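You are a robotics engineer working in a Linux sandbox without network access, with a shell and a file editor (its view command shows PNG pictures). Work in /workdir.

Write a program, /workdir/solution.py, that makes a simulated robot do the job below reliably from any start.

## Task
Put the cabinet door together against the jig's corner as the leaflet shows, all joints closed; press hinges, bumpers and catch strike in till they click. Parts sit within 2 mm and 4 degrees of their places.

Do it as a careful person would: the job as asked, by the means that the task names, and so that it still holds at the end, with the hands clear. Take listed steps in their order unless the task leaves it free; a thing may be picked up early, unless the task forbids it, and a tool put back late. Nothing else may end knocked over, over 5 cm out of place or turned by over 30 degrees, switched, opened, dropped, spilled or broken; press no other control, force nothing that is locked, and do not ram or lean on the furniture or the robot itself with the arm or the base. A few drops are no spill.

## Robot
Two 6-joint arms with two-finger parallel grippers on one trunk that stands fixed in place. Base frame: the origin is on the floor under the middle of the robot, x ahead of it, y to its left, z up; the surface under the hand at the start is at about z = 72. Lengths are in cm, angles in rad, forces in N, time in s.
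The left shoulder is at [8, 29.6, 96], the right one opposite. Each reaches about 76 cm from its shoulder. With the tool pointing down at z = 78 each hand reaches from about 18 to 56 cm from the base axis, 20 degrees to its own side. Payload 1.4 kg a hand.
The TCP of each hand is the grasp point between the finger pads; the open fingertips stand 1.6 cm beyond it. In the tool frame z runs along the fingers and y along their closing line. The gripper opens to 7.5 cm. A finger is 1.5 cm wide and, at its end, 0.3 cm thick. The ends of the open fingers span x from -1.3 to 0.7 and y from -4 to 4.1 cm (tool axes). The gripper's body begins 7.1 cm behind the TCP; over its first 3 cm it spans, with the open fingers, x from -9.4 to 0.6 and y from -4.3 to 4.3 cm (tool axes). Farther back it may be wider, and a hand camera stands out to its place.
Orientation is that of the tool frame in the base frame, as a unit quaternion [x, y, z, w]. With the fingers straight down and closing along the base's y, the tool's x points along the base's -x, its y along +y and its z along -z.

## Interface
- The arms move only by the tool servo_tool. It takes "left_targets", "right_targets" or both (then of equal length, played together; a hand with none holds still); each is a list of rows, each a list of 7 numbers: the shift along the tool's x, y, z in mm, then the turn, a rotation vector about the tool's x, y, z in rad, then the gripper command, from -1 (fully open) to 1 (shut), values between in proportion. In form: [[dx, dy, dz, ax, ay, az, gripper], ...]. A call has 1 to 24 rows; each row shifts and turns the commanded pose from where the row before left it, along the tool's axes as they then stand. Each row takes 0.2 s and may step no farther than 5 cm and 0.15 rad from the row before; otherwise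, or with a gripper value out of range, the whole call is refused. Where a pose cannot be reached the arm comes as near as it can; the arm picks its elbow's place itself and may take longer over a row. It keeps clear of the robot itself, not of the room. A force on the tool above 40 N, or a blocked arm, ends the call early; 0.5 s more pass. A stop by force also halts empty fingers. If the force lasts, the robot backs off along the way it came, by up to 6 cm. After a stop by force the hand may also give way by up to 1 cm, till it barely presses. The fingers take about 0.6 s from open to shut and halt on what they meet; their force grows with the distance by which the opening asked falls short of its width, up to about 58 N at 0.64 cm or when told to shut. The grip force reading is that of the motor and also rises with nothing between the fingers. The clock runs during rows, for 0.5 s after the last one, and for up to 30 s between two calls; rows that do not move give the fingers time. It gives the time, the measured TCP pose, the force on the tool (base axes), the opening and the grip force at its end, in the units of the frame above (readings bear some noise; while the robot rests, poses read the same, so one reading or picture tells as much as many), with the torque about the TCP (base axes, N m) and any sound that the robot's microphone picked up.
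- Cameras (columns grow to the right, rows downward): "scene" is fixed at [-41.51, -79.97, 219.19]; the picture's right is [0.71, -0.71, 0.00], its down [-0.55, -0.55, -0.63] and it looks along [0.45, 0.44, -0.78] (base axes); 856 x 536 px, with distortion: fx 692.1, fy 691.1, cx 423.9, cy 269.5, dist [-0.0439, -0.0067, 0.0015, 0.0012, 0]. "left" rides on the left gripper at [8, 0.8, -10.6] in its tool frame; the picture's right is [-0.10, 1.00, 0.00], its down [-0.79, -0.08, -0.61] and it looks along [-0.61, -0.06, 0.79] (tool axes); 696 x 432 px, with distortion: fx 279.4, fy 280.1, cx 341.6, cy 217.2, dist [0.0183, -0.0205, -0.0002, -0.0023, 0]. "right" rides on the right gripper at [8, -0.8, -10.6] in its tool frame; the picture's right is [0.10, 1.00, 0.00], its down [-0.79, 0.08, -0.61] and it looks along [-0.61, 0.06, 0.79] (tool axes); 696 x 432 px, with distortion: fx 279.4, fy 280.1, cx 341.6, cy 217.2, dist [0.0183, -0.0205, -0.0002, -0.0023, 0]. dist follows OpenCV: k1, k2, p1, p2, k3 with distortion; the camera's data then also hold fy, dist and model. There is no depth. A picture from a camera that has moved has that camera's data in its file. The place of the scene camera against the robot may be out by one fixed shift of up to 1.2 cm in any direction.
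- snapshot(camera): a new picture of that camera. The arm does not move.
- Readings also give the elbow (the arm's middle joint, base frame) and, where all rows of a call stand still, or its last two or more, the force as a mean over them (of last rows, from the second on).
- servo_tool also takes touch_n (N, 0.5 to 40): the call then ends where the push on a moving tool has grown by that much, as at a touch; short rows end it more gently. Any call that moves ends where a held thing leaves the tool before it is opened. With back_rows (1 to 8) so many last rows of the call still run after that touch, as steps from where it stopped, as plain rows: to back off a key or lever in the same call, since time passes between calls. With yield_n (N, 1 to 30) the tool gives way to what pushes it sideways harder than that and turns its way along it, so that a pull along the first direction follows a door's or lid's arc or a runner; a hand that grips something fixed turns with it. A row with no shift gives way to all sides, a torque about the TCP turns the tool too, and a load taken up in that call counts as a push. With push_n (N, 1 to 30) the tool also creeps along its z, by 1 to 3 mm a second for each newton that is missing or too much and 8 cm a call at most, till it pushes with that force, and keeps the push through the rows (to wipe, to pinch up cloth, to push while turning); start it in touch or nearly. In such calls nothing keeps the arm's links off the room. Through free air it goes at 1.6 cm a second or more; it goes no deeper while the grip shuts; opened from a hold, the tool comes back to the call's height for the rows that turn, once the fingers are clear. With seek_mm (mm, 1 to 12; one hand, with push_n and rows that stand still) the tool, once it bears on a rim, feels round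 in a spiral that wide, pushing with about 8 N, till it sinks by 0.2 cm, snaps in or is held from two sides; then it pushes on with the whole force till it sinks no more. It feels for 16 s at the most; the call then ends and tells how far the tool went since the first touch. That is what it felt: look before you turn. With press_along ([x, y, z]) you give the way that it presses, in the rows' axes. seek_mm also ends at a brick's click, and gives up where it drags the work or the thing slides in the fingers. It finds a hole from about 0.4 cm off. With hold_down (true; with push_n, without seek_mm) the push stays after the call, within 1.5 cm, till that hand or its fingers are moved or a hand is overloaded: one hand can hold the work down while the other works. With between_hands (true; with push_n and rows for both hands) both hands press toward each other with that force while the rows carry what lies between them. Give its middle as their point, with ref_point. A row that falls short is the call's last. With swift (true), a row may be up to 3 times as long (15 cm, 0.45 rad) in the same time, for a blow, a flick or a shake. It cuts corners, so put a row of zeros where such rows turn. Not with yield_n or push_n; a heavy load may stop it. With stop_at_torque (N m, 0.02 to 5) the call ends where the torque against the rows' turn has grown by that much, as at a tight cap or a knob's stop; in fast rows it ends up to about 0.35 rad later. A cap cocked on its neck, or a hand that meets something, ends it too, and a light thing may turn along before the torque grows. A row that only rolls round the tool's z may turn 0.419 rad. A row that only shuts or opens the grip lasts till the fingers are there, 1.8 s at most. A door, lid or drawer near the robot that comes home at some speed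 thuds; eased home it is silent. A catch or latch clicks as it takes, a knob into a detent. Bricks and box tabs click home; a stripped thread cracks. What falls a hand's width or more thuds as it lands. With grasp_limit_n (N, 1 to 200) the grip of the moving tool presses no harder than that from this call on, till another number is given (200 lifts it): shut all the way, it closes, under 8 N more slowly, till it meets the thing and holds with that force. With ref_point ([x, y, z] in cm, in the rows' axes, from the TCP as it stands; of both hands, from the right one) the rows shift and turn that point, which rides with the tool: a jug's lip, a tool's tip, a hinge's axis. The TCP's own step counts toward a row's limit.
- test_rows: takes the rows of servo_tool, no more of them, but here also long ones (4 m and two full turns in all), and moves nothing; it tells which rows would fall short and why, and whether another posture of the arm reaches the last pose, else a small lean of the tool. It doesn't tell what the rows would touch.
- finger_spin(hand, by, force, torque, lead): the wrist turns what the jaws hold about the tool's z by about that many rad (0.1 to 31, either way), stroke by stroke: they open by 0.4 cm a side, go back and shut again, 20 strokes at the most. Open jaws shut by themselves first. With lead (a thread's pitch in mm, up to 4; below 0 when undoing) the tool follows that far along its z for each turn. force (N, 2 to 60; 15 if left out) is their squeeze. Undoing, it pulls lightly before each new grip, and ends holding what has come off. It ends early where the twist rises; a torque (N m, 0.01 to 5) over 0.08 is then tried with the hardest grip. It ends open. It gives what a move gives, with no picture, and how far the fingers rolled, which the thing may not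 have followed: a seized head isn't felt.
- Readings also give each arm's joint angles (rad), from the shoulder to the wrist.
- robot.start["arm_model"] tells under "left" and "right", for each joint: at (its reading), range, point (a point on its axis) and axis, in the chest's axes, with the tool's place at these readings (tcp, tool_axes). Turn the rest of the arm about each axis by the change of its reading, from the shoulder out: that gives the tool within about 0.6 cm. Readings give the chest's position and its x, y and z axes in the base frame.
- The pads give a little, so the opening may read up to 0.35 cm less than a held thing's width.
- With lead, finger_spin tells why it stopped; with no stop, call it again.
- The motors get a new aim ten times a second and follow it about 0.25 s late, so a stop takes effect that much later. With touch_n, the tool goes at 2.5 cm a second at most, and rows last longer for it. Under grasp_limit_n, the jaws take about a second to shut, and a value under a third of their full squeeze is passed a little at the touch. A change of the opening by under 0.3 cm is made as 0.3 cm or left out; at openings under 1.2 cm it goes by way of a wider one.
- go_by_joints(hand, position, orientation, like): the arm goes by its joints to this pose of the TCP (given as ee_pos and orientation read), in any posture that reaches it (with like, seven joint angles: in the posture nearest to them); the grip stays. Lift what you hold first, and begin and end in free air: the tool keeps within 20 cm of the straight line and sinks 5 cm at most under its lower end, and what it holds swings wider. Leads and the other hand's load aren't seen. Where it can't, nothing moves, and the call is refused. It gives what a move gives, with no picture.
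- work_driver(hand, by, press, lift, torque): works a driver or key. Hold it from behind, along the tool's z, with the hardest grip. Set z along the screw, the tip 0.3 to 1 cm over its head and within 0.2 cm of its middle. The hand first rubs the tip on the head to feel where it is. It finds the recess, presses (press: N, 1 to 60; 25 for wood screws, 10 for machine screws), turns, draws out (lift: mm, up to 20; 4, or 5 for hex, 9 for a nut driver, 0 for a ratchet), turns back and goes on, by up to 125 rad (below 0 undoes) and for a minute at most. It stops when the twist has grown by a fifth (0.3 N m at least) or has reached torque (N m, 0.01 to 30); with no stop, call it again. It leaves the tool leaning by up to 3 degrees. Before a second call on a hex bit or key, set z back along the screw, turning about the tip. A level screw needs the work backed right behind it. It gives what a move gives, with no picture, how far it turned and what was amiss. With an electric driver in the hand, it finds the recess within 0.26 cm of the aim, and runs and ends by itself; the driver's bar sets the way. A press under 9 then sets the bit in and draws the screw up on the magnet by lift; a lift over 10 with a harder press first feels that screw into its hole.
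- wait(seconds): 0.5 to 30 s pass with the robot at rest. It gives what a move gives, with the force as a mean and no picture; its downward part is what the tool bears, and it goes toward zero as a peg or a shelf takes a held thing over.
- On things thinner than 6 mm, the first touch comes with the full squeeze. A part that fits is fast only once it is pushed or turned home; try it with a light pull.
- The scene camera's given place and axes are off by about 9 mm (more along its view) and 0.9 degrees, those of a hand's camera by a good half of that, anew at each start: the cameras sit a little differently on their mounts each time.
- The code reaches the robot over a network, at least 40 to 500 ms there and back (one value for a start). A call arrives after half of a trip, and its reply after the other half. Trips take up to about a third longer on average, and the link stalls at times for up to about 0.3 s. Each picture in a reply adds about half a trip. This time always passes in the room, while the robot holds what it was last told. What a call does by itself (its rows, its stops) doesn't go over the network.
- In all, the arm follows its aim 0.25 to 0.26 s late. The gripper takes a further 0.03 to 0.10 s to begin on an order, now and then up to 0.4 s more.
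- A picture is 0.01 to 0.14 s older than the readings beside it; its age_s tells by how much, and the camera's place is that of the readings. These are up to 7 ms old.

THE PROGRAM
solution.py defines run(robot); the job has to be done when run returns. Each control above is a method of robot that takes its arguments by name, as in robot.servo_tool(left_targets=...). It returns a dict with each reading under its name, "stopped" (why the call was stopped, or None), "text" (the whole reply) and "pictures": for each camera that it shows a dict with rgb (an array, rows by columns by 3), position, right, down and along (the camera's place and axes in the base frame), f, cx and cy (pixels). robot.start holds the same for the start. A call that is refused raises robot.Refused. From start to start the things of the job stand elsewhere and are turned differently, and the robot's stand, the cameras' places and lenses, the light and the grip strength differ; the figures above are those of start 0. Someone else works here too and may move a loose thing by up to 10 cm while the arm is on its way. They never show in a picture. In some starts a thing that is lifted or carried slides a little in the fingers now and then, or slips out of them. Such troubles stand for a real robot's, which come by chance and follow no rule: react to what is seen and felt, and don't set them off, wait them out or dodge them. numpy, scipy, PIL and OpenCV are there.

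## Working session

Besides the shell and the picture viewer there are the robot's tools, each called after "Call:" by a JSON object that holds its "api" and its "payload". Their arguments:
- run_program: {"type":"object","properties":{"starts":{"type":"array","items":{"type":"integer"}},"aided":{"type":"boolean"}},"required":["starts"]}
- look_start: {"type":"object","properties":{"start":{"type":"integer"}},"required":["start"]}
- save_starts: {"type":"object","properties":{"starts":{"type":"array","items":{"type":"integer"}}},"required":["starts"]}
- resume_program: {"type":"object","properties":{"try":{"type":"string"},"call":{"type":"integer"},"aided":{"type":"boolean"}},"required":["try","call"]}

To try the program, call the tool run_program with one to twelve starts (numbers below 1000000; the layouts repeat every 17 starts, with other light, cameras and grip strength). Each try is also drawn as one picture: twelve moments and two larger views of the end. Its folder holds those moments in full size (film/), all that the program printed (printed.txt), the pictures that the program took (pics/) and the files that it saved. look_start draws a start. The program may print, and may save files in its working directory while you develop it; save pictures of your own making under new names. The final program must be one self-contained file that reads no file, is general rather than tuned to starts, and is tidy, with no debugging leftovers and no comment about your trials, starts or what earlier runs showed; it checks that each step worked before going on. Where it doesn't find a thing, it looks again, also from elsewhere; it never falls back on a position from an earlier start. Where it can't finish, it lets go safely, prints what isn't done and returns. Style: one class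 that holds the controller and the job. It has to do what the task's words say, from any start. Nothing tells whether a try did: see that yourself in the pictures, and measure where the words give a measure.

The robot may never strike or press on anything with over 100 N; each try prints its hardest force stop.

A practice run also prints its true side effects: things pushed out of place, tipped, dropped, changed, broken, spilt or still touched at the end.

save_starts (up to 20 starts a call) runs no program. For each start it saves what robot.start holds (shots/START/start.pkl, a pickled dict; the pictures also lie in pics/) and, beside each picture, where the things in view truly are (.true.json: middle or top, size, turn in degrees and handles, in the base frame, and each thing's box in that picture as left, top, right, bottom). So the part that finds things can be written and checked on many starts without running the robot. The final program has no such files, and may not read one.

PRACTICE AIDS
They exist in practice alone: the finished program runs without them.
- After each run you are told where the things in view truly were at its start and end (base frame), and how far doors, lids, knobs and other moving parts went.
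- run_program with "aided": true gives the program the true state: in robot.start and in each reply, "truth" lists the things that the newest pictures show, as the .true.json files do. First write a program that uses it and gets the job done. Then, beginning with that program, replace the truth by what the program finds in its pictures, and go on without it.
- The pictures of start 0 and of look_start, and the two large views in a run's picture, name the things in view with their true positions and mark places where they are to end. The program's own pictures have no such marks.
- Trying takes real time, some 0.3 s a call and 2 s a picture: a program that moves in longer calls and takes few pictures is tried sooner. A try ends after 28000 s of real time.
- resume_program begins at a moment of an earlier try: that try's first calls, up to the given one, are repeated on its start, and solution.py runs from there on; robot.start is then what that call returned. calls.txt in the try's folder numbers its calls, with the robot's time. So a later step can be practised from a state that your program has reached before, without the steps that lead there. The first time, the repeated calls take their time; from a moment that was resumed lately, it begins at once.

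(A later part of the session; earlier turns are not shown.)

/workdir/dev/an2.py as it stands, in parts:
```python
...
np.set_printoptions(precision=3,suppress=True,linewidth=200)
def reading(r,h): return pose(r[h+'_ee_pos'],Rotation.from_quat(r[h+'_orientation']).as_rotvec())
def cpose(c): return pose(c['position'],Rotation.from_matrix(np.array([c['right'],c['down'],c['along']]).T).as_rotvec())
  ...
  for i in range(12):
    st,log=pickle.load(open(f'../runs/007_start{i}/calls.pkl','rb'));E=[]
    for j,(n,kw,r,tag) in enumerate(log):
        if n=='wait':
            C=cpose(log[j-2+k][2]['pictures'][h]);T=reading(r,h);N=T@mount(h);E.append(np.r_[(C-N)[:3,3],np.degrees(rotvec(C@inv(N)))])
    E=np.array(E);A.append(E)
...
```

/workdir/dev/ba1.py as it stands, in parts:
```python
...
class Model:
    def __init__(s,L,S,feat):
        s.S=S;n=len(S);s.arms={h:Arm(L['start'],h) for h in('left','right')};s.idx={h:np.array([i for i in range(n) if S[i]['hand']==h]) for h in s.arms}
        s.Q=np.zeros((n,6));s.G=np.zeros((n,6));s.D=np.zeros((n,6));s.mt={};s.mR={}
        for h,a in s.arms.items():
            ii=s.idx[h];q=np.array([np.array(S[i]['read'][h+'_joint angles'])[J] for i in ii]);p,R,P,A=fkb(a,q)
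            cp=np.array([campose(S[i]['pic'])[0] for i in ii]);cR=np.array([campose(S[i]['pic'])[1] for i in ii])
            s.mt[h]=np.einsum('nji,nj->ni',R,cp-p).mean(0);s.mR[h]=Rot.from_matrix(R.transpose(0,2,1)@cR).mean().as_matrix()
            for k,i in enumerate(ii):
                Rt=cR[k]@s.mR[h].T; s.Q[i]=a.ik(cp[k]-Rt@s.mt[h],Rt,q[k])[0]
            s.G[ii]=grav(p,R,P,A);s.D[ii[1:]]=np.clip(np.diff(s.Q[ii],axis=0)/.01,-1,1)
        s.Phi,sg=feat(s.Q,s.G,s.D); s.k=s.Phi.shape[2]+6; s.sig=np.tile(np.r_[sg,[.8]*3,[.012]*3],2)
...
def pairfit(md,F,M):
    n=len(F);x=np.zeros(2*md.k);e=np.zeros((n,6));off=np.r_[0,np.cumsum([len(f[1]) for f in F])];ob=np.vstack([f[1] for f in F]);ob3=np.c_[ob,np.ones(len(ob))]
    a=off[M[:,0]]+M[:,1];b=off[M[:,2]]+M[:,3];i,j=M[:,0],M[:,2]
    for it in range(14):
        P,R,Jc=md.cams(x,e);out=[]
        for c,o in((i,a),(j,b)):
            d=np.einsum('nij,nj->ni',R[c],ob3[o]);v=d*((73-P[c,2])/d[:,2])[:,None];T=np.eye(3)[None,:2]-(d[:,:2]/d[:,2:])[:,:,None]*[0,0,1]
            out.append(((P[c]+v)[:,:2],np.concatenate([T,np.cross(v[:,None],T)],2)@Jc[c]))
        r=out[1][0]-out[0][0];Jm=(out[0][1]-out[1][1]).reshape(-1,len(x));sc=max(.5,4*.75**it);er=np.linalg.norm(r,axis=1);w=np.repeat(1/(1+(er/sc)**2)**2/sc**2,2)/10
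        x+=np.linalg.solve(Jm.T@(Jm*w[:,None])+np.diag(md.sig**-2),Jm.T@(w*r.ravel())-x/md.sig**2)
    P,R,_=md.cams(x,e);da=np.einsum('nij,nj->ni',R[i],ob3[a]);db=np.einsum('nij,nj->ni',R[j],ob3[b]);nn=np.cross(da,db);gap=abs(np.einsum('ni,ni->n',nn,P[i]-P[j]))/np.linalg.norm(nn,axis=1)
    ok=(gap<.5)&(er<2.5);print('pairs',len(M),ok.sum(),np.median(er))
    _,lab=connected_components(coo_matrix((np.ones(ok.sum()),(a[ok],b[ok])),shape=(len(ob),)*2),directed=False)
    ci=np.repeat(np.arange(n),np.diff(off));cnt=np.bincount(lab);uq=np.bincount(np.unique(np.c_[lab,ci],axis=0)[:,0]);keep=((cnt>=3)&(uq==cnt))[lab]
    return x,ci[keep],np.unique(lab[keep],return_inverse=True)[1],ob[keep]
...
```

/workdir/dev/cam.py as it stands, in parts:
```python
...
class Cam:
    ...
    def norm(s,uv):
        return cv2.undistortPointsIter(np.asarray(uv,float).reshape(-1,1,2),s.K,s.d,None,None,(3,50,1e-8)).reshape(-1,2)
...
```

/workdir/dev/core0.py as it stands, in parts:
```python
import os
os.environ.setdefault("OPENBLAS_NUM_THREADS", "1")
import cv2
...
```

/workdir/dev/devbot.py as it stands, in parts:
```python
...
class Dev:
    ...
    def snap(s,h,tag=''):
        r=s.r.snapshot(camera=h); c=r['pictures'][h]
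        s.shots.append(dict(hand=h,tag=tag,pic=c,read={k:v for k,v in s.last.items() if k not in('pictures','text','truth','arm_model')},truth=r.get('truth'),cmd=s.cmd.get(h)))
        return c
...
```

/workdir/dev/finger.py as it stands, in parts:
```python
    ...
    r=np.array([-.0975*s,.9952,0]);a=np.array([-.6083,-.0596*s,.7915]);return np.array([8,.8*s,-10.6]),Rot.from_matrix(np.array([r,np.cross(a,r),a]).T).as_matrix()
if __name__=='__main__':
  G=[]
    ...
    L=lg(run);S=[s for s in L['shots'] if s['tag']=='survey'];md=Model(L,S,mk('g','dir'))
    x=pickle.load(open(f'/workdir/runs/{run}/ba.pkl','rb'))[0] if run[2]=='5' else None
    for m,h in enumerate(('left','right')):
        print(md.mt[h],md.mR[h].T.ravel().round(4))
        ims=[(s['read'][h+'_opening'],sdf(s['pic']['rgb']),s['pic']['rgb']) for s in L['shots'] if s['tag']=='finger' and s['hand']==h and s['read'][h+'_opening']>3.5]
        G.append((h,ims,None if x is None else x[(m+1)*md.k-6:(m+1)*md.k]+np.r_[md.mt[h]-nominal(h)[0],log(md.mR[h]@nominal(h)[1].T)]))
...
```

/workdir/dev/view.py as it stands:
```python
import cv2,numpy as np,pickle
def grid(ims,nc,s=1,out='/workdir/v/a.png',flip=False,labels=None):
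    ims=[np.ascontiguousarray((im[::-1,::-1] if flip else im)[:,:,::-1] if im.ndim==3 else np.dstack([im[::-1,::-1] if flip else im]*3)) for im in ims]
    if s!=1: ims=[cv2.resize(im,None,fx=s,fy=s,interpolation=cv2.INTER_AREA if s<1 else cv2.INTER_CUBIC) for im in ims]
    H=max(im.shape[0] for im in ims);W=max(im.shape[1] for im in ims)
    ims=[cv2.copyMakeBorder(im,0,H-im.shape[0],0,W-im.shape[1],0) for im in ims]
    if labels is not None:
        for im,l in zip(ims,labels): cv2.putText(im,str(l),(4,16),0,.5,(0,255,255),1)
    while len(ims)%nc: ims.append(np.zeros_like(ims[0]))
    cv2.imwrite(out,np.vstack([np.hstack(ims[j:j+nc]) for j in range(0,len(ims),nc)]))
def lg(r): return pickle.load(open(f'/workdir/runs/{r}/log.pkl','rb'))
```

```bash
mkdir -p /workdir/dev/src; cd /workdir/dev/src; cat > 00_head.py <<'E'
"""Puts the plank door together in its jig and presses its hardware in.

Lengths are in cm. A pose is a 4 x 4 matrix in the base frame; most functions also take stacks of them.
The arms' readings are a few degrees off, so the job begins by calibrating both arms and their cameras
from pictures. Every part is then found in pictures, carried, pushed home and measured again.
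"""
import itertools
from types import SimpleNamespace

import cv2
import numpy as np
from scipy import ndimage, optimize, sparse
from scipy.sparse.csgraph import connected_components
from scipy.spatial.transform import Rotation

X, Y, Z = np.eye(3)


# ---------------------------------------------------------------- poses

def pose(shift=(0, 0, 0), turn=(0, 0, 0)):
    """The pose with this position and rotation vector."""
    shift, turn = np.broadcast_arrays(np.asarray(shift, float), np.asarray(turn, float))
    frame = np.zeros(shift.shape[:-1] + (4, 4))
    frame[..., :3, :3] = Rotation.from_rotvec(np.array(turn).reshape(-1, 3)).as_matrix().reshape(shift.shape + (3,))
    frame[..., :3, 3] = shift
    frame[..., 3, 3] = 1
    return frame


def turned(axis, degrees):
    return pose(turn=np.multiply.outer(np.radians(degrees), axis))


def inv(frame):
    back = np.zeros_like(frame)
    back[..., :3, :3] = np.swapaxes(frame[..., :3, :3], -1, -2)
    back[..., :3, 3:] = -back[..., :3, :3] @ frame[..., :3, 3:]
    back[..., 3, 3] = 1
    return back


def apply(frame, points):
    return np.asarray(points) @ np.swapaxes(frame[..., :3, :3], -1, -2) + frame[..., None, :3, 3]


def rotvec(frame):
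    return Rotation.from_matrix(frame[..., :3, :3].reshape(-1, 3, 3)).as_rotvec().reshape(frame.shape[:-2] + (3,))


def nudged(frame, twist):
    """The pose shifted and turned about its own origin, both in base axes."""
    moved = pose(turn=twist[..., 3:]) @ frame
    moved[..., :3, 3] = frame[..., :3, 3] + twist[..., :3]
    return moved


def twist_between(start, end):
    return np.concatenate([end[..., :3, 3] - start[..., :3, 3], rotvec(end @ inv(start))], -1)


def length(vectors):
    return np.linalg.norm(vectors, axis=-1)


def unit(vectors):
    return vectors / np.maximum(length(vectors), 1e-9)[..., None]


def grid(*axes):
    """All combinations of the given coordinates, one to a row."""
    return np.stack(np.meshgrid(*axes, indexing="ij"), -1).reshape(-1, len(axes)).astype(float)


E
cat > 10_robot.py <<'E'
# ---------------------------------------------------------------- the robot (the right arm mirrors the left)

HANDS = {"left": 1, "right": -1}
LINKS = np.array([[6, 30, 96], [2, 0, 0], [0, 0, 26.4], [24.5, 0, 6], [0, 0, -7.4], [0, 0, 0]])
AXES = np.array([-Z, Y, Y, Y, X, Z])
ZEROS = np.array([0, 0, 1, 1, 1, 0]) * np.pi / 2
LIMITS = np.array([[-2.583, -1.536, 0.3, -1.536, 0.035, -2.059], [3.019, 2.059, 3.054, 1.536, 3.107, 2.059]])
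WRIST = np.array([-4.4, 0, -16.63])
LINK_WEIGHTS = 9.8 * np.array([1.5, 1.0, 0.45, 0.4, 0.7])
DOWN = turned(Y, 180)
FULL_OPENING = 7.5

# A finger's sections: z, the x of its sloping edge, and its thickness. Its straight edge lies at FINGER_FRONT.
FINGER_FRONT = 0.55
FINGER = np.array([[1.6, -0.9, 0.27], [0.9, -1.2, 0.38], [-0.4, -2.3, 0.57], [-1.6, -3.4, 0.86], [-2.4, -4.2, 1.15],
                   [-6.0, -8.4, 2.5], [-7.1, -9.4, 2.6]])
# Straight edges of the fingers' outline as the left camera sees it: the finger's side and two points.
FINGER_EDGES = np.array([
    [-1, 0.557, -2.436, -5.194, 0.541, -0.958, -1.645], [-1, 0.542, -0.671, -0.587, 0.552, -0.315, 1.345],
    [-1, -1.200, -0.053, 0.831, -4.027, -0.222, -2.278], [-1, 0.416, -2.514, -6.272, -1.285, -2.533, -6.260],
    [1, 0.534, 0.840, -1.579, 0.544, 2.139, -4.687], [1, 0.534, 0.234, 1.331, 0.526, 0.557, -0.415],
    [1, -1.037, -0.055, 0.935, -3.404, 0.069, -1.628], [1, 0.364, 2.420, -5.747, 0.358, 2.427, -6.750],
    [1, 0.138, 2.497, -6.941, -0.619, 2.501, -6.939], [1, 0.629, -1.503, -6.466, 0.616, -2.775, -6.460]])

# Each joint truly stands off its reading by a constant, by its give under load and by its backlash.
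JOINT_ERRORS = np.array([[0] * 6, [0, 6e-4, 6e-4, 9e-3, 9e-3, 9e-3], [2e-3, 5e-4, 5e-4, 1.4e-3, 1.4e-3, 1e-3]])
JOINT_ERROR_SPREAD = np.array([[0.035] * 6, [1e-5, 5e-4, 5e-4, 4e-3, 4e-3, 4e-3], [1e-3] * 6])
MOUNT_SPREAD = np.repeat([0.8, 0.012], 3)


def mirrored(hand, frame):
    flip = np.array([1, HANDS[hand], 1, 1])
    return frame * flip * flip[:, None]


def aimed(x, y, z, yaw=0, pitch=0, lean=0):
    """A tool pose: fingers down, then leant to the left, pitched outward and turned about the vertical."""
    return pose([x, y, z]) @ turned(Z, yaw) @ turned(Y, -pitch) @ turned(X, lean) @ DOWN


def drawn_mount(hand):
    """The camera's pose in the tool frame by the robot's data."""
    side = HANDS[hand]
    right, along = np.array([-0.0975 * side, 0.9952, 0]), np.array([-0.6083, -0.0596 * side, 0.7915])
    axes = np.column_stack([right, np.cross(along, right), along])
    return pose([8, 0.8 * side, -10.6], Rotation.from_matrix(axes).as_rotvec())


def forward(hand, joints):
    """The frames of the six joints and of the tool."""
    frame, frames = np.eye(4), []
    for i in range(6):
        frame = frame @ pose(LINKS[i], np.multiply.outer(joints[..., i] - ZEROS[i], AXES[i]))
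        frames.append(frame)
    frames.append(frame @ DOWN @ pose(-WRIST))
    return mirrored(hand, np.stack(frames, -3))


def inverse(hand, tool):
    """The joint angles for a tool pose, elbow up. Out of reach, the elbow's angle falls outside its limits."""
    link = mirrored(hand, tool) @ pose(WRIST) @ DOWN
    x, y, z = np.moveaxis(link[..., :3, 3] - LINKS[0], -1, 0)
    swing = -np.arctan2(y, x)
    wrist = pose(turn=np.multiply.outer(swing, Z)) @ link
    pitch = np.arctan2(wrist[..., 0, 2], wrist[..., 2, 2])
    out = np.hypot(x, y) - LINKS[1, 0] - LINKS[4, 2] * np.sin(pitch)
    up = z - LINKS[4, 2] * np.cos(pitch)
    upper, fore = length(LINKS[2]), length(LINKS[3])
    bend = np.arccos(np.clip((out ** 2 + up ** 2 - upper ** 2 - fore ** 2) / (2 * upper * fore), -1, 1))
    lift = np.arctan2(out, up) - np.arctan2(fore * np.sin(bend), upper + fore * np.cos(bend))
    elbow = bend + np.arctan2(LINKS[3, 2], LINKS[3, 0])
    side = np.pi / 2 - np.arcsin(np.clip(wrist[..., 1, 2], -1, 1))
    roll = np.arctan2(wrist[..., 1, 0], wrist[..., 1, 1])
    return np.stack([swing, lift, elbow, pitch + np.pi - lift - elbow, side, roll], -1)


def slack(joints):
    """How far the joint nearest to a limit is from it."""
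    return np.minimum(joints - LIMITS[0], LIMITS[1] - joints).min(-1)


def jacobian(hand, frames, point):
    """For each joint, the twist that it gives to a point riding with the tool."""
    axes = HANDS[hand] * np.einsum("...jik,jk->...ji", frames[..., :6, :3, :3], AXES * [1, HANDS[hand], 1])
    return np.concatenate([np.cross(axes, point[..., None, :] - frames[..., :6, :3, 3]), axes], -1)


def error_terms(hand, joints, drift):
    """What JOINT_ERRORS are multiplied by; drift is the way that each joint last moved."""
    frames = forward(hand, joints)
    origins = frames[..., :3, 3]
    centres = [(origins[..., i, :] + origins[..., i + 1, :]) / 2 for i in range(1, 5)]
    centres.append(apply(frames[..., 6, :, :], [[WRIST[0], 0, -10]])[..., 0, :])
    torque = -sum(weight / 100 * jacobian(hand, frames, centre)[..., 2] * (np.arange(6) <= i + 1)
                  for i, (weight, centre) in enumerate(zip(LINK_WEIGHTS, centres)))
    return np.stack([np.ones_like(torque), torque, np.clip(torque / 0.05 - drift, -1, 1)], -2)


def finger_points(opening, sections=FINGER, across=(0, 1)):
    """Points on the outer and inner faces of both fingers, in the tool frame."""
    points = np.array([[FINGER_FRONT + (back - FINGER_FRONT) * part, opening / 2 + layer * thickness * (1 - part / 2), z]
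                       for z, back, thickness in sections for part in across for layer in (0, 1)])
    return np.stack([points, points * [1, -1, 1]])


E
cat > 20_pictures.py <<'E'
# ---------------------------------------------------------------- pictures

def pixels(view, local):
    """Where points given in the camera's frame appear in its picture."""
    depth = np.maximum(local[..., 2], 0.5)
    x, y = local[..., 0] / depth, local[..., 1] / depth
    k1, k2, p1, p2 = view.distortion[:4].tolist()
    r = np.minimum(x * x + y * y, 3.2)
    gain = 1 + r * (k1 + r * k2)
    (fx, _, cx), (_, fy, cy) = view.lens[:2].tolist()
    return np.stack([fx * (x * gain + 2 * p1 * x * y + p2 * (r + 2 * x * x)) + cx,
                     fy * (y * gain + p1 * (r + 2 * y * y) + 2 * p2 * x * y) + cy], -1).astype(np.float32)


def sample(image, spots, mode=cv2.INTER_LINEAR):
    """The image's values at these pixel positions; zero outside it."""
    flat = spots.reshape(-1, 2).astype(np.float32)
    padded = np.concatenate([flat, np.zeros((1024 - len(flat) % 1024, 2), np.float32)]).reshape(-1, 1024, 2)
    values = cv2.remap(image, padded, None, mode).reshape(-1, *image.shape[2:])[:len(flat)]
    return values.reshape(spots.shape[:-1] + image.shape[2:])


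def project(view, points):
    """Pixels of base-frame points, and which of them the picture shows clear of the gripper."""
    back = inv(view.pose).astype(points.dtype)
    local = points @ back[:3, :3].T + back[:3, 3]
    spots = pixels(view, local)
    return spots, (local[..., 2] > 1) & (sample(view.clear, spots, cv2.INTER_NEAREST) > 0)


def rays(view, spots):
    """Directions of these pixels in the camera's frame, at unit depth."""
    flat = cv2.undistortPointsIter(np.asarray(spots, float).reshape(-1, 1, 2), view.lens, view.distortion, None, None,
                                   (cv2.TERM_CRITERIA_COUNT, 20, 0)).reshape(-1, 2)
    return np.column_stack([flat, np.ones(len(flat))])


def paint(image, view, pieces, value, margin=0):
    """Fills in the outlines of convex pieces given in the camera's frame."""
    for piece in pieces:
        outline = cv2.convexHull(np.round(pixels(view, piece) * 8).astype(np.int32))
        cv2.fillConvexPoly(image, outline, value, shift=3)
        if margin:
            cv2.polylines(image, [outline], True, value, 2 * margin, shift=3)
    return image


def clear_of_gripper(view, mount):
    """The mask of pixels that show neither the camera's own gripper nor the lens's rim."""
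    rows, columns = view.rgb.shape[:2]
    mask = np.zeros((rows, columns), np.uint8)
    cv2.circle(mask, (columns // 2, rows // 2), int(1.3 * view.lens[0, 0]), 1, -1)
    mask[:2], mask[-2:], mask[:, :2], mask[:, -2:] = 0, 0, 0, 0
    pieces = [side for i in range(len(FINGER) - 1) for side in finger_points(view.opening, FINGER[i:i + 2])]
    pieces.append(grid([-9.4, 0.8], [-4.6, 4.6], [-9, -6.3]))
    return paint(mask, view, [apply(inv(mount), piece) for piece in pieces], 0, margin=3)


def plane(low, high, step, z):
    """A level grid of points, x along the rows and y along the columns."""
    xs, ys = np.arange(low[0], high[0], step), np.arange(low[1], high[1], step)
    return grid(xs, ys, [z]).astype(np.float32).reshape(len(xs), len(ys), 3)


# ---------------------------------------------------------------- calibration

def outline_distance(rgb):
    """Signed distance in pixels to the outline of the dark gripper before a light wall, at threefold size."""
    grey = cv2.resize(rgb.mean(2, dtype=np.float32), None, fx=3, fy=3, interpolation=cv2.INTER_CUBIC)
    split = cv2.threshold(rgb.mean(2).astype(np.uint8), 0, 1, cv2.THRESH_OTSU)[0]
    low, high = (cv2.blur(spread(grey, np.ones((25, 25))), (9, 9)) for spread in (cv2.erode, cv2.dilate))
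    dark = grey < np.where((low < split) & (high > split) & (high - low > 70), (low + high) / 2, split)
    outlines = cv2.findContours(dark.astype(np.uint8), cv2.RETR_EXTERNAL, cv2.CHAIN_APPROX_NONE)[0]
    inside = cv2.drawContours(np.zeros(dark.shape, np.uint8), [max(outlines, key=cv2.contourArea)], -1, 1, -1)
    distance = cv2.distanceTransform(1 - inside, cv2.DIST_L2, 5) - cv2.distanceTransform(inside, cv2.DIST_L2, 5)
    return cv2.GaussianBlur(distance + inside - np.float32(0.5), (0, 0), 1.2) / 3


def mount_from_fingers(hand, views):
    """The twist from the drawn to the true camera mount by the fingers' outline, and the misfit in pixels."""
    maps = [outline_distance(view.rgb) for view in views]
    along = np.linspace(0, 1, 7)[:, None, None]
    edges = FINGER_EDGES[:, 1:4] * (1 - along) + FINGER_EDGES[:, 4:] * along

    def misfit(scaled):
        back, parts = inv(nudged(drawn_mount(hand), scaled * MOUNT_SPREAD)), []
        for view, distance in zip(views, maps):
            points = (edges + FINGER_EDGES[:, :1] * view.opening / 2 * Y).reshape(-1, 3) * [1, HANDS[hand], 1]
            spots = pixels(view, apply(back, points)) * 3 + 1
            parts.append(ndimage.map_coordinates(distance, spots.T[::-1], order=1, mode="nearest"))
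        return np.concatenate(parts + [0.3 * scaled])

    def slopes(scaled):
        return optimize.approx_fprime(scaled, misfit, 0.01)

    fit = optimize.least_squares(misfit, np.zeros(6), slopes, loss="soft_l1", f_scale=0.5)
    return fit.x * MOUNT_SPREAD, np.percentile(np.abs(fit.fun), 80)


def matched_features(views, level):
    """Features of the bench in all views: the view and the ray of each, and the pairs that look alike."""
    sift = cv2.SIFT_create(contrastThreshold=0.015, edgeThreshold=6, enable_precise_upscale=True)
    found = []
    for view in views:
        y = view.pose[1, 3]
        points = plane([14, y - 33], [76, y + 33], 0.12, level)
        spots, seen = project(view, points)
        flat = sample(cv2.cvtColor(view.rgb, cv2.COLOR_RGB2GRAY), spots, cv2.INTER_CUBIC)
        keys = sift.detect(flat, cv2.erode(seen.astype(np.uint8), np.ones((11, 11))))
        keys = [cv2.KeyPoint(*key.pt, key.size, 0, key.response, key.octave)
                for key in {key.pt: key for key in keys if key.size < 12}.values()]
        looks = sift.compute(flat, keys)[1]
        at = np.array([key.pt for key in keys])
        places = points[0, 0] + np.column_stack([at[:, ::-1] * 0.12, np.zeros(len(at))])
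        found.append((places, rays(view, project(view, places)[0]), np.sqrt(looks / looks.sum(1, keepdims=True))))
    first = np.cumsum([0] + [len(places) for places, _, _ in found])
    pairs = []
    for (i, a), (j, b) in itertools.combinations(enumerate(found), 2):
        alike = (a[2] @ b[2].T) * (length(a[0][:, None] - b[0]) < 9)
        rows, best = np.arange(len(alike)), alike.argmax(1)
        second, top = np.partition(alike, -2)[:, -2:].T
        good = (alike.argmax(0)[best] == rows) & (top > 0.9) & (1 - top < 0.55 * (1 - second))
        if good.sum() >= 8:
            pairs.append(np.column_stack([first[i] + rows[good], first[j] + best[good]]))
    owners = np.repeat(np.arange(len(views)), np.diff(first))
    return owners, np.concatenate([ray for _, ray, _ in found]), np.concatenate(pairs)


def modelled_cameras(views, state):
    """Camera poses and their derivatives by the state: 24 numbers an arm, then a small twist for each view."""
    poses, slopes = [], np.zeros((len(views), 6, len(state)))
    for i, view in enumerate(views):
        at, own = 24 * list(HANDS).index(view.hand), slice(48 + 6 * i, 54 + 6 * i)
        frames = forward(view.hand, view.joints + (view.terms * state[at:at + 18].reshape(3, 6)).sum(0))
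        camera = frames[-1] @ nudged(drawn_mount(view.hand), state[at + 18:at + 24])
        slopes[i, :, at:at + 18] = np.tile(jacobian(view.hand, frames, camera[:3, 3]).T, 3) * view.terms.ravel()
        slopes[i, :, at + 18:at + 24] = np.kron(np.eye(2), frames[-1, :3, :3])
        slopes[i, :, own] = np.eye(6)
        poses.append(nudged(camera, state[own]))
    return np.array(poses), slopes.reshape(-1, len(state))


def adjust_bundle(views, state, prior, spread, sightings, level, level_spread, scales):
    """Fits the state and the landmarks to sightings (view, landmark, ray); returns them and each misfit in pixels."""
    owners, marks, directions = sightings
    count, rows, focal = marks.max() + 1, np.arange(len(marks) + 1), views[0].lens[0, 0]
    cameras = modelled_cameras(views, state)[0][owners]
    sight = np.einsum("nij,nj->ni", cameras[:, :3, :3], directions)
    hits = cameras[:, :3, 3] + sight * ((level - cameras[:, 2, 3]) / sight[:, 2])[:, None]
    points = np.column_stack([np.bincount(marks, column) / np.bincount(marks) for column in hits.T])
    for scale in scales:
        cameras, slopes = modelled_cameras(views, state)
        turn, reach = cameras[owners, :3, :3], points[marks] - cameras[owners, :3, 3]
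        local = np.einsum("nji,nj->ni", turn, reach)
        image = local[:, :2] / local[:, 2:]
        error = (directions[:, :2] - image) * focal
        weight = 2 / scale / np.sqrt(1 + (length(error) / scale) ** 2)
        by_point = (np.eye(3)[:2] - image[:, :, None] * Z) @ turn.transpose(0, 2, 1)
        by_point *= (weight * focal / local[:, 2])[:, None, None]
        by_camera = np.concatenate([-by_point, np.cross(by_point, reach[:, None])], 2)
        blocks = np.tile(np.diag([0.01, 0.01, level_spread ** -2]), (count, 1, 1))
        np.add.at(blocks, marks, by_point.transpose(0, 2, 1) @ by_point)
        undo = sparse.bsr_matrix((np.linalg.inv(blocks), np.arange(count), np.arange(count + 1)))
        by_point = sparse.bsr_matrix((by_point, marks, rows))
        by_camera = sparse.bsr_matrix((by_camera, owners, rows), (2 * len(marks), 6 * len(views)))
        pull, mixed = (error * weight[:, None]).ravel(), by_camera.T @ by_point
        point_pull = by_point.T @ pull + np.outer(level - points[:, 2], Z).ravel() / level_spread ** 2
        normal = slopes.T @ (by_camera.T @ by_camera - mixed @ undo @ mixed.T).toarray() @ slopes
        drive = slopes.T @ (by_camera.T @ pull - mixed @ (undo @ point_pull))
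        step = np.linalg.solve(normal + np.diag(spread ** -2), drive + (prior - state) / spread ** 2)
        state = state + step
        points += (undo @ (point_pull - mixed.T @ (slopes @ step))).reshape(-1, 3)
    return state, points, length(error)


def calibration(views, mounts, level):
    """The state of modelled_cameras that explains the views, and the median misfit in pixels.

    mounts holds for each hand the twist of its camera's mount as far as it is known, and the spread of that.
    """
    prior = np.concatenate([np.r_[JOINT_ERRORS.ravel(), mounts[hand][0]] for hand in HANDS] + [np.zeros(6 * len(views))])
    spread = np.concatenate([np.r_[JOINT_ERROR_SPREAD.ravel(), mounts[hand][1]] for hand in HANDS]
                            + [np.repeat([0.025, 0.0007], 3)] * len(views))
    owners, directions, pairs = matched_features(views, level)
    ends = pairs.ravel()
    sightings = owners[ends], np.arange(len(ends)) // 2, directions[ends]
    state, points, misfit = adjust_bundle(views, prior, prior, spread, sightings, level, 1.0, np.geomspace(60, 3, 9))
    pairs = pairs[(misfit.reshape(-1, 2).max(1) < 2.5) & (np.abs(points[:, 2] - level) < 3)]
    tracks = connected_components(sparse.coo_matrix((np.ones(len(pairs)), pairs.T), (len(owners),) * 2), False)[1]
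    sizes, seen_from = np.bincount(tracks), np.bincount(np.unique(np.column_stack([tracks, owners]), axis=0)[:, 0])
    keep = ((sizes >= 3) & (sizes == seen_from))[tracks]
    sightings = owners[keep], np.unique(tracks[keep], return_inverse=True)[1], directions[keep]
    scales = np.r_[np.geomspace(4, 0.6, 6), [0.6] * 5]
    state, _, misfit = adjust_bundle(views, state, prior, spread, sightings, level, 4.0, scales)
    return state, np.median(misfit)


E
cd ..; cat > build.sh <<'E'
cat /workdir/dev/src/*.py > /workdir/dev/door.py
E
sh build.sh
cat > data.py <<'E'
import os; os.environ['OPENBLAS_NUM_THREADS']='1'
from door import *
import pickle,glob,time,sys,json
from view import grid as show
cv2.setNumThreads(1)
np.set_printoptions(precision=3,suppress=True,linewidth=220)
JI=[0,1,3,4,5,6]
def read_joints(r,h):
    T=pose(r[h+'_ee_pos'],Rotation.from_quat(r[h+'_orientation']).as_rotvec())
    F=forward(h,np.array(r[h+'_joint angles'])[JI])[-1]
    return inverse(h,nudged(T,twist_between(T,F)*[0,0,0,.5,.5,.5]))
def mkview(h,pic,r,drift,tag):
    q=read_joints(r,h)
    v=SimpleNamespace(hand=h,rgb=pic['rgb'],lens=np.array([[pic['f'],0,pic['cx']],[0,pic['fy'],pic['cy']],[0,0,1]]),distortion=np.array(pic['dist'],float),joints=q,terms=error_terms(h,q,drift),opening=r[h+'_opening'],tag=tag)
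    v.pose=forward(h,q)[-1]@drawn_mount(h); return v
def load(run):
    d=f'/workdir/runs/{run}';V=[]
    if os.path.exists(d+'/calls.pkl'):
        st,log=pickle.load(open(d+'/calls.pkl','rb'));last=st;drift={h:np.zeros(6) for h in HANDS}
        for j,(n,kw,r,tag) in enumerate(log):
            if n=='snapshot':
                h=kw['camera'];pic=dict(r['pictures'][h]);pic['rgb']=cv2.imread(f'{d}/pics/{j+1:03d}_{h}.png')[:,:,::-1].copy();V.append(mkview(h,pic,last,drift[h],tag))
            elif 'left_ee_pos' in r:
                for h in HANDS: drift[h]=np.clip(drift[h]+(read_joints(r,h)-read_joints(last,h))/.004,-1,1)
                last=r
    else:
        L=pickle.load(open(d+'/log.pkl','rb'));qp={}
        for s in L['shots']:
            h=s['hand'];q=read_joints(s['read'],h);V.append(mkview(h,s['pic'],s['read'],np.clip((q-qp.get(h,q))/.004,-1,1),s['tag']));qp[h]=q
    return V
def cal(run,fs=np.r_[.04,.03,.08,.002,.002,.002],tags=('survey',),save=True):
    V=load(run);t=time.time();mounts={};fit=[]
    for h in HANDS:
        m,e=mount_from_fingers(h,[v for v in V if v.hand==h and v.tag=='finger' and v.opening>3]);mounts[h]=(m,fs);fit.append(e)
    for v in V:
        M=nudged(drawn_mount(v.hand),mounts[v.hand][0]);v.clear=clear_of_gripper(v,M);v.pose=forward(v.hand,v.joints)[-1]@M
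    S=[v for v in V if tags is None and v.tag not in('finger','grip') or tags and v.tag in tags];t1=time.time()
    x,mis=calibration(S,mounts,73.)
    e=x[48:].reshape(-1,6);print(run,'fing',np.round(fit,2),'mis %.2f'%mis,'e',e[:,:3].std(0),np.degrees(e[:,3:].std(0)),'t %.1f %.1f'%(t1-t,time.time()-t1))
    for k,h in enumerate(HANDS):
        y=x[24*k:24*k+24];d=y[18:]-mounts[h][0];print('   ',*np.degrees(y[:18]).reshape(3,6).round(2),'dm',d[:3].round(2),np.degrees(d[3:]).round(2))
    P=modelled_cameras(S,x)[0]
    if save: pickle.dump((x,{id_:P[[id(s) for s in S].index(id(v))] for id_,v in enumerate(V) if any(v is s for s in S)}),open(f'/workdir/runs/{run}/cal.pkl','wb'))
    return x,mounts
def calibrated(run):
    V=load(run);x,P=pickle.load(open(f'/workdir/runs/{run}/cal.pkl','rb'))
    for i,v in enumerate(V):
        y=x[24*list(HANDS).index(v.hand):][:24];v.mount=nudged(drawn_mount(v.hand),y[18:]);v.clear=clear_of_gripper(v,v.mount)
        v.model=forward(v.hand,v.joints+(v.terms*y[:18].reshape(3,6)).sum(0))[-1]@v.mount;v.pose=P.get(i,v.model)
    return V
if __name__=='__main__':
    for r in sys.argv[1:]: cal(r)
E
python data.py 007_start0 007_start1 007_start2
```

```text
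[ WARN:0@1.336] global loadsave.cpp:275 findDecoder imread_('/workdir/runs/007_start0/pics/005_left.png'): can't open/read file: check file path/integrity
Traceback (most recent call last):
  File "/workdir/dev/data.py", line 52, in <module>
    for r in sys.argv[1:]: cal(r)
                           ~~~^^^
  File "/workdir/dev/data.py", line 32, in cal
    V=load(run);t=time.time();mounts={};fit=[]
  File "/workdir/dev/data.py", line 22, in load
    h=kw['camera'];pic=dict(r['pictures'][h]);pic['rgb']=cv2.imread(f'{d}/pics/{j+1:03d}_{h}.png')[:,:,::-1].copy();V.append(mkview(h,pic,last,drift[h],tag))
                                                         ~~~~~~~~~~~~~~~~~~~~~~~~~~~~~~~~~~~~~~~~~^^^^^^^^^^
TypeError: 'NoneType' object is not subscriptable
```

```bash
cd /workdir/dev; head -14 ../runs/007_start0/calls.txt | cut -c1-200; python -c "
import pickle
st,log=pickle.load(open('../runs/007_start0/calls.pkl','rb'));print([(i,l[0]) for i,l in enumerate(log)][:16])"; ls ../runs/007_start0/pics/*.png | wc -l
```

```text
1 3.0 s servo_tool
2 3.2 s snapshot
3 3.7 s snapshot
4 5.9 s servo_tool
5 6.2 s snapshot
6 6.7 s snapshot
7 8.5 s servo_tool
8 12.0 s servo_tool
9 12.3 s snapshot
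10 12.8 s snapshot
11 14.2 s wait
12 16.5 s servo_tool
13 16.8 s snapshot
14 17.3 s snapshot
[(0, 'servo_tool'), (1, 'snapshot'), (2, 'snapshot'), (3, 'servo_tool'), (4, 'snapshot'), (5, 'snapshot'), (6, 'servo_tool'), (7, 'servo_tool'), (8, 'snapshot'), (9, 'snapshot'), (10, 'wait'), (11, 'servo_tool'), (12, 'snapshot'), (13, 'snapshot'), (14, 'wait'), (15, 'servo_tool')]
29
```

```bash
cd /workdir/dev; python - <<'E'
s=open('data.py').read()
s=s.replace("last=st;drift=","files={h:iter(sorted(glob.glob(f'{d}/pics/*_{h}.png'),key=lambda f:int(os.path.basename(f).split('_')[0]))[1:]) for h in HANDS};last=st;drift=").replace("cv2.imread(f'{d}/pics/{j+1:03d}_{h}.png')","cv2.imread(next(files[h]))")
open('data.py','w').write(s)
E
python data.py 007_start0 007_start1 007_start2
```

```text
007_start0 fing [0.18 0.24] mis 0.27 e [0.022 0.015 0.017] [0.015 0.024 0.024] t 1.8 11.0
    [-1.03 -0.15  0.81  0.38 -1.32  0.36] [0.   0.05 0.04 0.49 0.67 0.52] [0.14 0.03 0.03 0.08 0.08 0.01] dm [-0.02  0.05 -0.02] [-0.02  0.   -0.16]
    [ 0.08  0.04  0.06 -0.35 -2.1  -2.96] [0.   0.07 0.02 0.61 0.71 0.52] [ 0.12  0.03  0.03  0.03  0.07 -0.02] dm [-0.02 -0.02 -0.07] [-0.01  0.    0.04]
007_start1 fing [0.17 0.17] mis 0.27 e [0.028 0.018 0.016] [0.024 0.04  0.029] t 2.2 12.2
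    [ 1.3   0.46  0.32 -2.39  2.28 -0.41] [0.   0.03 0.02 0.33 0.61 0.52] [0.13 0.03 0.03 0.09 0.07 0.02] dm [-0.01  0.05 -0.03] [-0.01 -0.   -0.16]
    [-1.48  1.24 -0.34  0.95 -1.47  5.35] [0.   0.03 0.04 0.42 0.72 0.52] [0.12 0.03 0.03 0.06 0.07 0.03] dm [ 0.06  0.   -0.02] [0.03 0.02 0.01]
007_start2 fing [0.16 0.24] mis 0.28 e [0.019 0.01  0.013] [0.019 0.028 0.024] t 1.7 12.2
    [ 1.58 -0.32 -0.15 -0.21  1.54 -0.16] [0.   0.04 0.04 0.42 0.66 0.52] [0.17 0.03 0.03 0.09 0.11 0.03] dm [ 0.01  0.06 -0.02] [ 0.05  0.   -0.2 ]
    [-0.17  0.54 -0.64  2.76  1.83  0.36] [0.   0.   0.05 0.45 0.54 0.52] [0.13 0.03 0.03 0.08 0.1  0.02] dm [ 0.03 -0.    0.01] [0.07 0.05 0.01]
```

```bash
cd /workdir/dev; cat > wide.py <<'E'
from data import *
out=[]
for r in sys.argv[2:]:
    x,m=cal(r,np.r_[.3,.3,.3,.01,.01,.01],save=False);out.append((r,x,m))
pickle.dump(out,open(sys.argv[1],'wb'))
E
(python wide.py w1.pkl 007_start{0,1,2,3,4,5} 005_start14 > w1.txt &  python wide.py w2.pkl 007_start{6,7,8,9,10,11} 005_start26 > w2.txt; wait); cat w1.txt w2.txt
```

```text
007_start0 fing [0.18 0.24] mis 0.27 e [0.021 0.016 0.017] [0.016 0.023 0.025] t 1.4 10.9
    [-0.96 -0.16  0.79  0.41 -1.27  0.43] [0.   0.05 0.04 0.47 0.69 0.52] [0.15 0.03 0.03 0.08 0.08 0.02] dm [-0.03  0.12 -0.04] [ 0.06  0.03 -0.12]
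    [ 0.09  0.01  0.08 -0.36 -2.09 -2.74] [0.   0.07 0.03 0.59 0.68 0.52] [ 0.12  0.03  0.03  0.03  0.07 -0.02] dm [-0.04 -0.07 -0.1 ] [-0.02  0.02 -0.17]
007_start1 fing [0.17 0.17] mis 0.27 e [0.027 0.018 0.015] [0.025 0.035 0.029] t 1.6 11.5
    [ 1.35  0.68  0.16 -2.33  2.31 -0.3 ] [0.   0.02 0.02 0.35 0.62 0.52] [0.13 0.03 0.03 0.09 0.07 0.02] dm [ 0.    0.12 -0.02] [ 0.05 -0.02 -0.07]
    [-1.54  1.35 -0.37  0.93 -1.47  5.02] [0.   0.02 0.03 0.43 0.71 0.52] [0.12 0.03 0.03 0.06 0.07 0.02] dm [ 0.08  0.08 -0.02] [ 0.04 -0.01  0.35]
007_start2 fing [0.16 0.24] mis 0.28 e [0.018 0.01  0.013] [0.019 0.026 0.024] t 2.1 13.1
    [ 1.6  -0.09 -0.25 -0.22  1.58 -0.06] [0.   0.03 0.04 0.39 0.69 0.52] [0.17 0.03 0.03 0.09 0.1  0.03] dm [ 0.03  0.14 -0.  ] [ 0.13 -0.03 -0.11]
    [-0.2   0.7  -0.7   2.72  1.83  0.34] [ 0.   -0.    0.04  0.46  0.54  0.52] [0.13 0.03 0.03 0.07 0.1  0.02] dm [0.04 0.   0.02] [0.08 0.05 0.02]
007_start3 fing [0.18 0.2 ] mis 0.29 e [0.011 0.012 0.01 ] [0.018 0.017 0.026] t 1.7 14.1
    [ 1.36  0.36 -0.45  0.83 -0.08 -2.88] [0.   0.03 0.04 0.37 0.73 0.52] [0.14 0.03 0.03 0.09 0.05 0.03] dm [ 0.04  0.14 -0.08] [0.08 0.03 0.12]
    [-1.95  1.08 -0.29  3.78 -0.16 -3.63] [0.   0.02 0.04 0.63 0.49 0.52] [0.16 0.03 0.03 0.05 0.15 0.02] dm [ 0.08 -0.05  0.06] [ 0.08  0.14 -0.26]
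007_start4 fing [0.17 0.18] mis 0.24 e [0.016 0.014 0.009] [0.024 0.019 0.016] t 1.4 12.3
    [ 0.76  0.44 -0.45 -1.32  0.05 -1.27] [0.   0.02 0.02 0.4  0.46 0.52] [0.13 0.03 0.03 0.05 0.09 0.06] dm [ 0.04  0.16 -0.02] [ 0.09  0.02 -0.02]
    [-0.09  0.48  0.2  -0.45  1.59 -0.5 ] [0.   0.02 0.04 0.57 0.59 0.52] [0.15 0.03 0.03 0.02 0.06 0.04] dm [ 0.04 -0.03 -0.07] [ 0.06  0.1  -0.01]
007_start5 fing [0.24 0.23] mis 0.24 e [0.025 0.013 0.012] [0.026 0.03  0.02 ] t 1.4 10.6
    [ 0.02  1.48 -0.52 -4.54 -0.53  4.38] [ 0.   -0.01  0.05  0.61  0.96  0.52] [0.13 0.03 0.03 0.03 0.14 0.05] dm [ 0.02 -0.01  0.12] [-0.   -0.06 -0.35]
    [ 0.01 -0.17  0.23 -2.36  0.33  1.04] [0.   0.05 0.04 0.46 0.64 0.52] [0.16 0.03 0.03 0.04 0.08 0.01] dm [-0.    0.06 -0.13] [0.14 0.09 0.04]
005_start14 fing [0.17 0.18] mis 0.35 e [0.02  0.021 0.016] [0.027 0.028 0.049] t 1.8 35.4
    [ 1.58 -0.04  0.17 -2.51  2.28  3.1 ] [0.   0.03 0.05 0.4  0.87 0.52] [0.07 0.03 0.03 0.01 0.03 0.02] dm [ 0.03  0.01 -0.08] [ 0.04 -0.03 -0.26]
    [-0.73  0.34 -0.42  1.01  0.93  2.52] [0.   0.03 0.03 0.42 0.67 0.52] [ 0.13  0.03  0.03  0.13  0.05 -0.01] dm [0.07 0.07 0.1 ] [0.13 0.05 0.15]
007_start6 fing [0.18 0.23] mis 0.21 e [0.014 0.024 0.016] [0.026 0.021 0.031] t 1.6 12.2
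    [-0.01  0.7  -0.41 -1.34  0.46  0.06] [0.   0.03 0.04 0.45 0.71 0.52] [0.12 0.03 0.03 0.09 0.13 0.  ] dm [-0.06  0.08  0.02] [ 0.11  0.   -0.07]
    [-0.    0.23  1.18  0.99 -1.22 -4.84] [0.   0.04 0.05 0.61 0.84 0.52] [0.09 0.03 0.03 0.07 0.12 0.06] dm [-0.   -0.05  0.04] [ 0.15  0.13 -0.35]
007_start7 fing [0.2  0.17] mis 0.24 e [0.018 0.017 0.012] [0.024 0.027 0.036] t 1.4 11.0
    [-0.97  0.99 -0.22 -0.12 -0.12 -0.69] [0.   0.02 0.04 0.36 0.67 0.52] [0.15 0.03 0.03 0.07 0.07 0.03] dm [ 0.04  0.13 -0.05] [ 0.03 -0.04 -0.04]
    [ 0.46  0.21 -0.05 -2.13 -0.63  2.76] [0.   0.05 0.03 0.5  0.59 0.52] [0.12 0.03 0.03 0.01 0.07 0.03] dm [ 0.02  0.03 -0.08] [0.03 0.04 0.2 ]
007_start8 fing [0.2  0.18] mis 0.23 e [0.015 0.009 0.015] [0.021 0.021 0.02 ] t 1.5 10.0
    [ 2.69 -0.03 -0.46 -0.13  2.18 -3.14] [0.   0.02 0.03 0.42 0.55 0.52] [0.17 0.03 0.03 0.08 0.07 0.04] dm [ 0.06  0.15 -0.03] [-0.03 -0.11  0.15]
    [-1.15  0.38 -0.34  3.98  0.9   0.73] [0.   0.02 0.03 0.49 0.57 0.52] [ 0.12  0.03  0.03  0.07  0.13 -0.02] dm [0.08 0.02 0.03] [0.14 0.04 0.04]
007_start9 fing [0.3  0.26] mis 0.27 e [0.023 0.026 0.023] [0.032 0.023 0.04 ] t 1.7 12.8
    [-1.17  0.31  0.32  3.26  0.16  0.86] [0.   0.02 0.05 0.48 0.81 0.52] [0.13 0.03 0.03 0.09 0.08 0.05] dm [ 0.03 -0.    0.04] [-0.11 -0.04 -0.07]
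    [ 0.89  1.25 -0.95  1.75 -0.23 -1.21] [ 0.   -0.01  0.02  0.5   0.52  0.52] [0.14 0.03 0.03 0.02 0.05 0.02] dm [ 0.05 -0.01 -0.12] [ 0.15  0.11 -0.1 ]
007_start10 fing [0.23 0.17] mis 0.28 e [0.015 0.015 0.015] [0.023 0.029 0.021] t 1.7 13.1
    [-1.44  0.41 -0.27  1.    0.49  1.93] [0.   0.02 0.05 0.27 0.55 0.52] [0.17 0.03 0.03 0.09 0.07 0.03] dm [ 0.06  0.11 -0.1 ] [ 0.07 -0.08 -0.24]
    [ 1.76 -0.12 -0.75 -2.12  0.21 -0.07] [0.   0.04 0.03 0.49 0.61 0.52] [ 0.14  0.03  0.03 -0.01  0.08 -0.02] dm [ 0.02 -0.   -0.07] [ 0.07  0.01 -0.  ]
007_start11 fing [0.16 0.19] mis 0.21 e [0.023 0.019 0.008] [0.022 0.031 0.023] t 1.5 11.5
    [ 0.3   1.43 -0.39 -2.67 -2.21 -0.99] [ 0.   -0.    0.04  0.45  0.62  0.52] [0.17 0.03 0.03 0.08 0.07 0.03] dm [ 0.05  0.13 -0.  ] [ 0.09  0.01 -0.02]
    [-0.57  0.73 -0.13 -0.81  1.2  -0.9 ] [0.   0.05 0.05 0.65 0.76 0.52] [0.13 0.03 0.03 0.   0.08 0.06] dm [-0.06 -0.02  0.02] [ 0.02  0.06 -0.05]
005_start26 fing [0.18 0.22] mis 0.32 e [0.018 0.017 0.018] [0.029 0.03  0.039] t 1.9 31.6
    [-0.99  0.66 -0.24  3.6   0.13  0.58] [0.   0.02 0.05 0.31 0.95 0.52] [0.13 0.03 0.03 0.09 0.04 0.04] dm [ 0.08  0.06 -0.11] [ 0.04 -0.01 -0.09]
    [ 0.84  0.38 -0.55  1.63 -0.2  -1.12] [0.   0.03 0.04 0.48 0.79 0.52] [0.15 0.03 0.03 0.1  0.04 0.01] dm [ 0.07 -0.01  0.05] [ 0.17  0.   -0.09]
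```

```bash
cd /workdir/dev; cat > fin2.py <<'E'
from data import *
W=pickle.load(open('w1.pkl','rb'))+pickle.load(open('w2.pkl','rb'));G=[];ims=[]
for r,x,m in W:
    V=load(r)
    for k,h in enumerate(HANDS):
        vs=[v for v in V if v.hand==h and v.tag=='finger' and v.opening>3]
        G.append((r,h,vs,x[24*k+18:24*k+24],m[h][0]))
pickle.dump(G,open('G.pkl','wb'))
for r,h,vs,y,m in G:
    if r in('007_start0','007_start5','007_start9'): ims+=[v.rgb[120:] for v in vs]; print(r,h,[v.opening for v in vs],m)
show(ims,4,.6)
E
python fin2.py
```

```text
007_start0 left [7.5, 4.0] [-0.617 -0.095 -0.027 -0.001 -0.005  0.003]
007_start0 right [7.5, 4.0] [-0.203 -0.158 -0.195 -0.009 -0.    -0.004]
007_start5 left [7.49, 3.99] [-0.99  -0.146  0.585 -0.003  0.001 -0.007]
007_start5 right [7.49, 3.99] [ 0.266 -0.207 -0.288  0.009 -0.002 -0.003]
007_start9 left [7.49, 4.02] [ 0.122 -0.497 -0.016  0.005 -0.007  0.002]
007_start9 right [7.49, 4.02] [-0.211  0.212 -0.35  -0.001 -0.013 -0.001]
```

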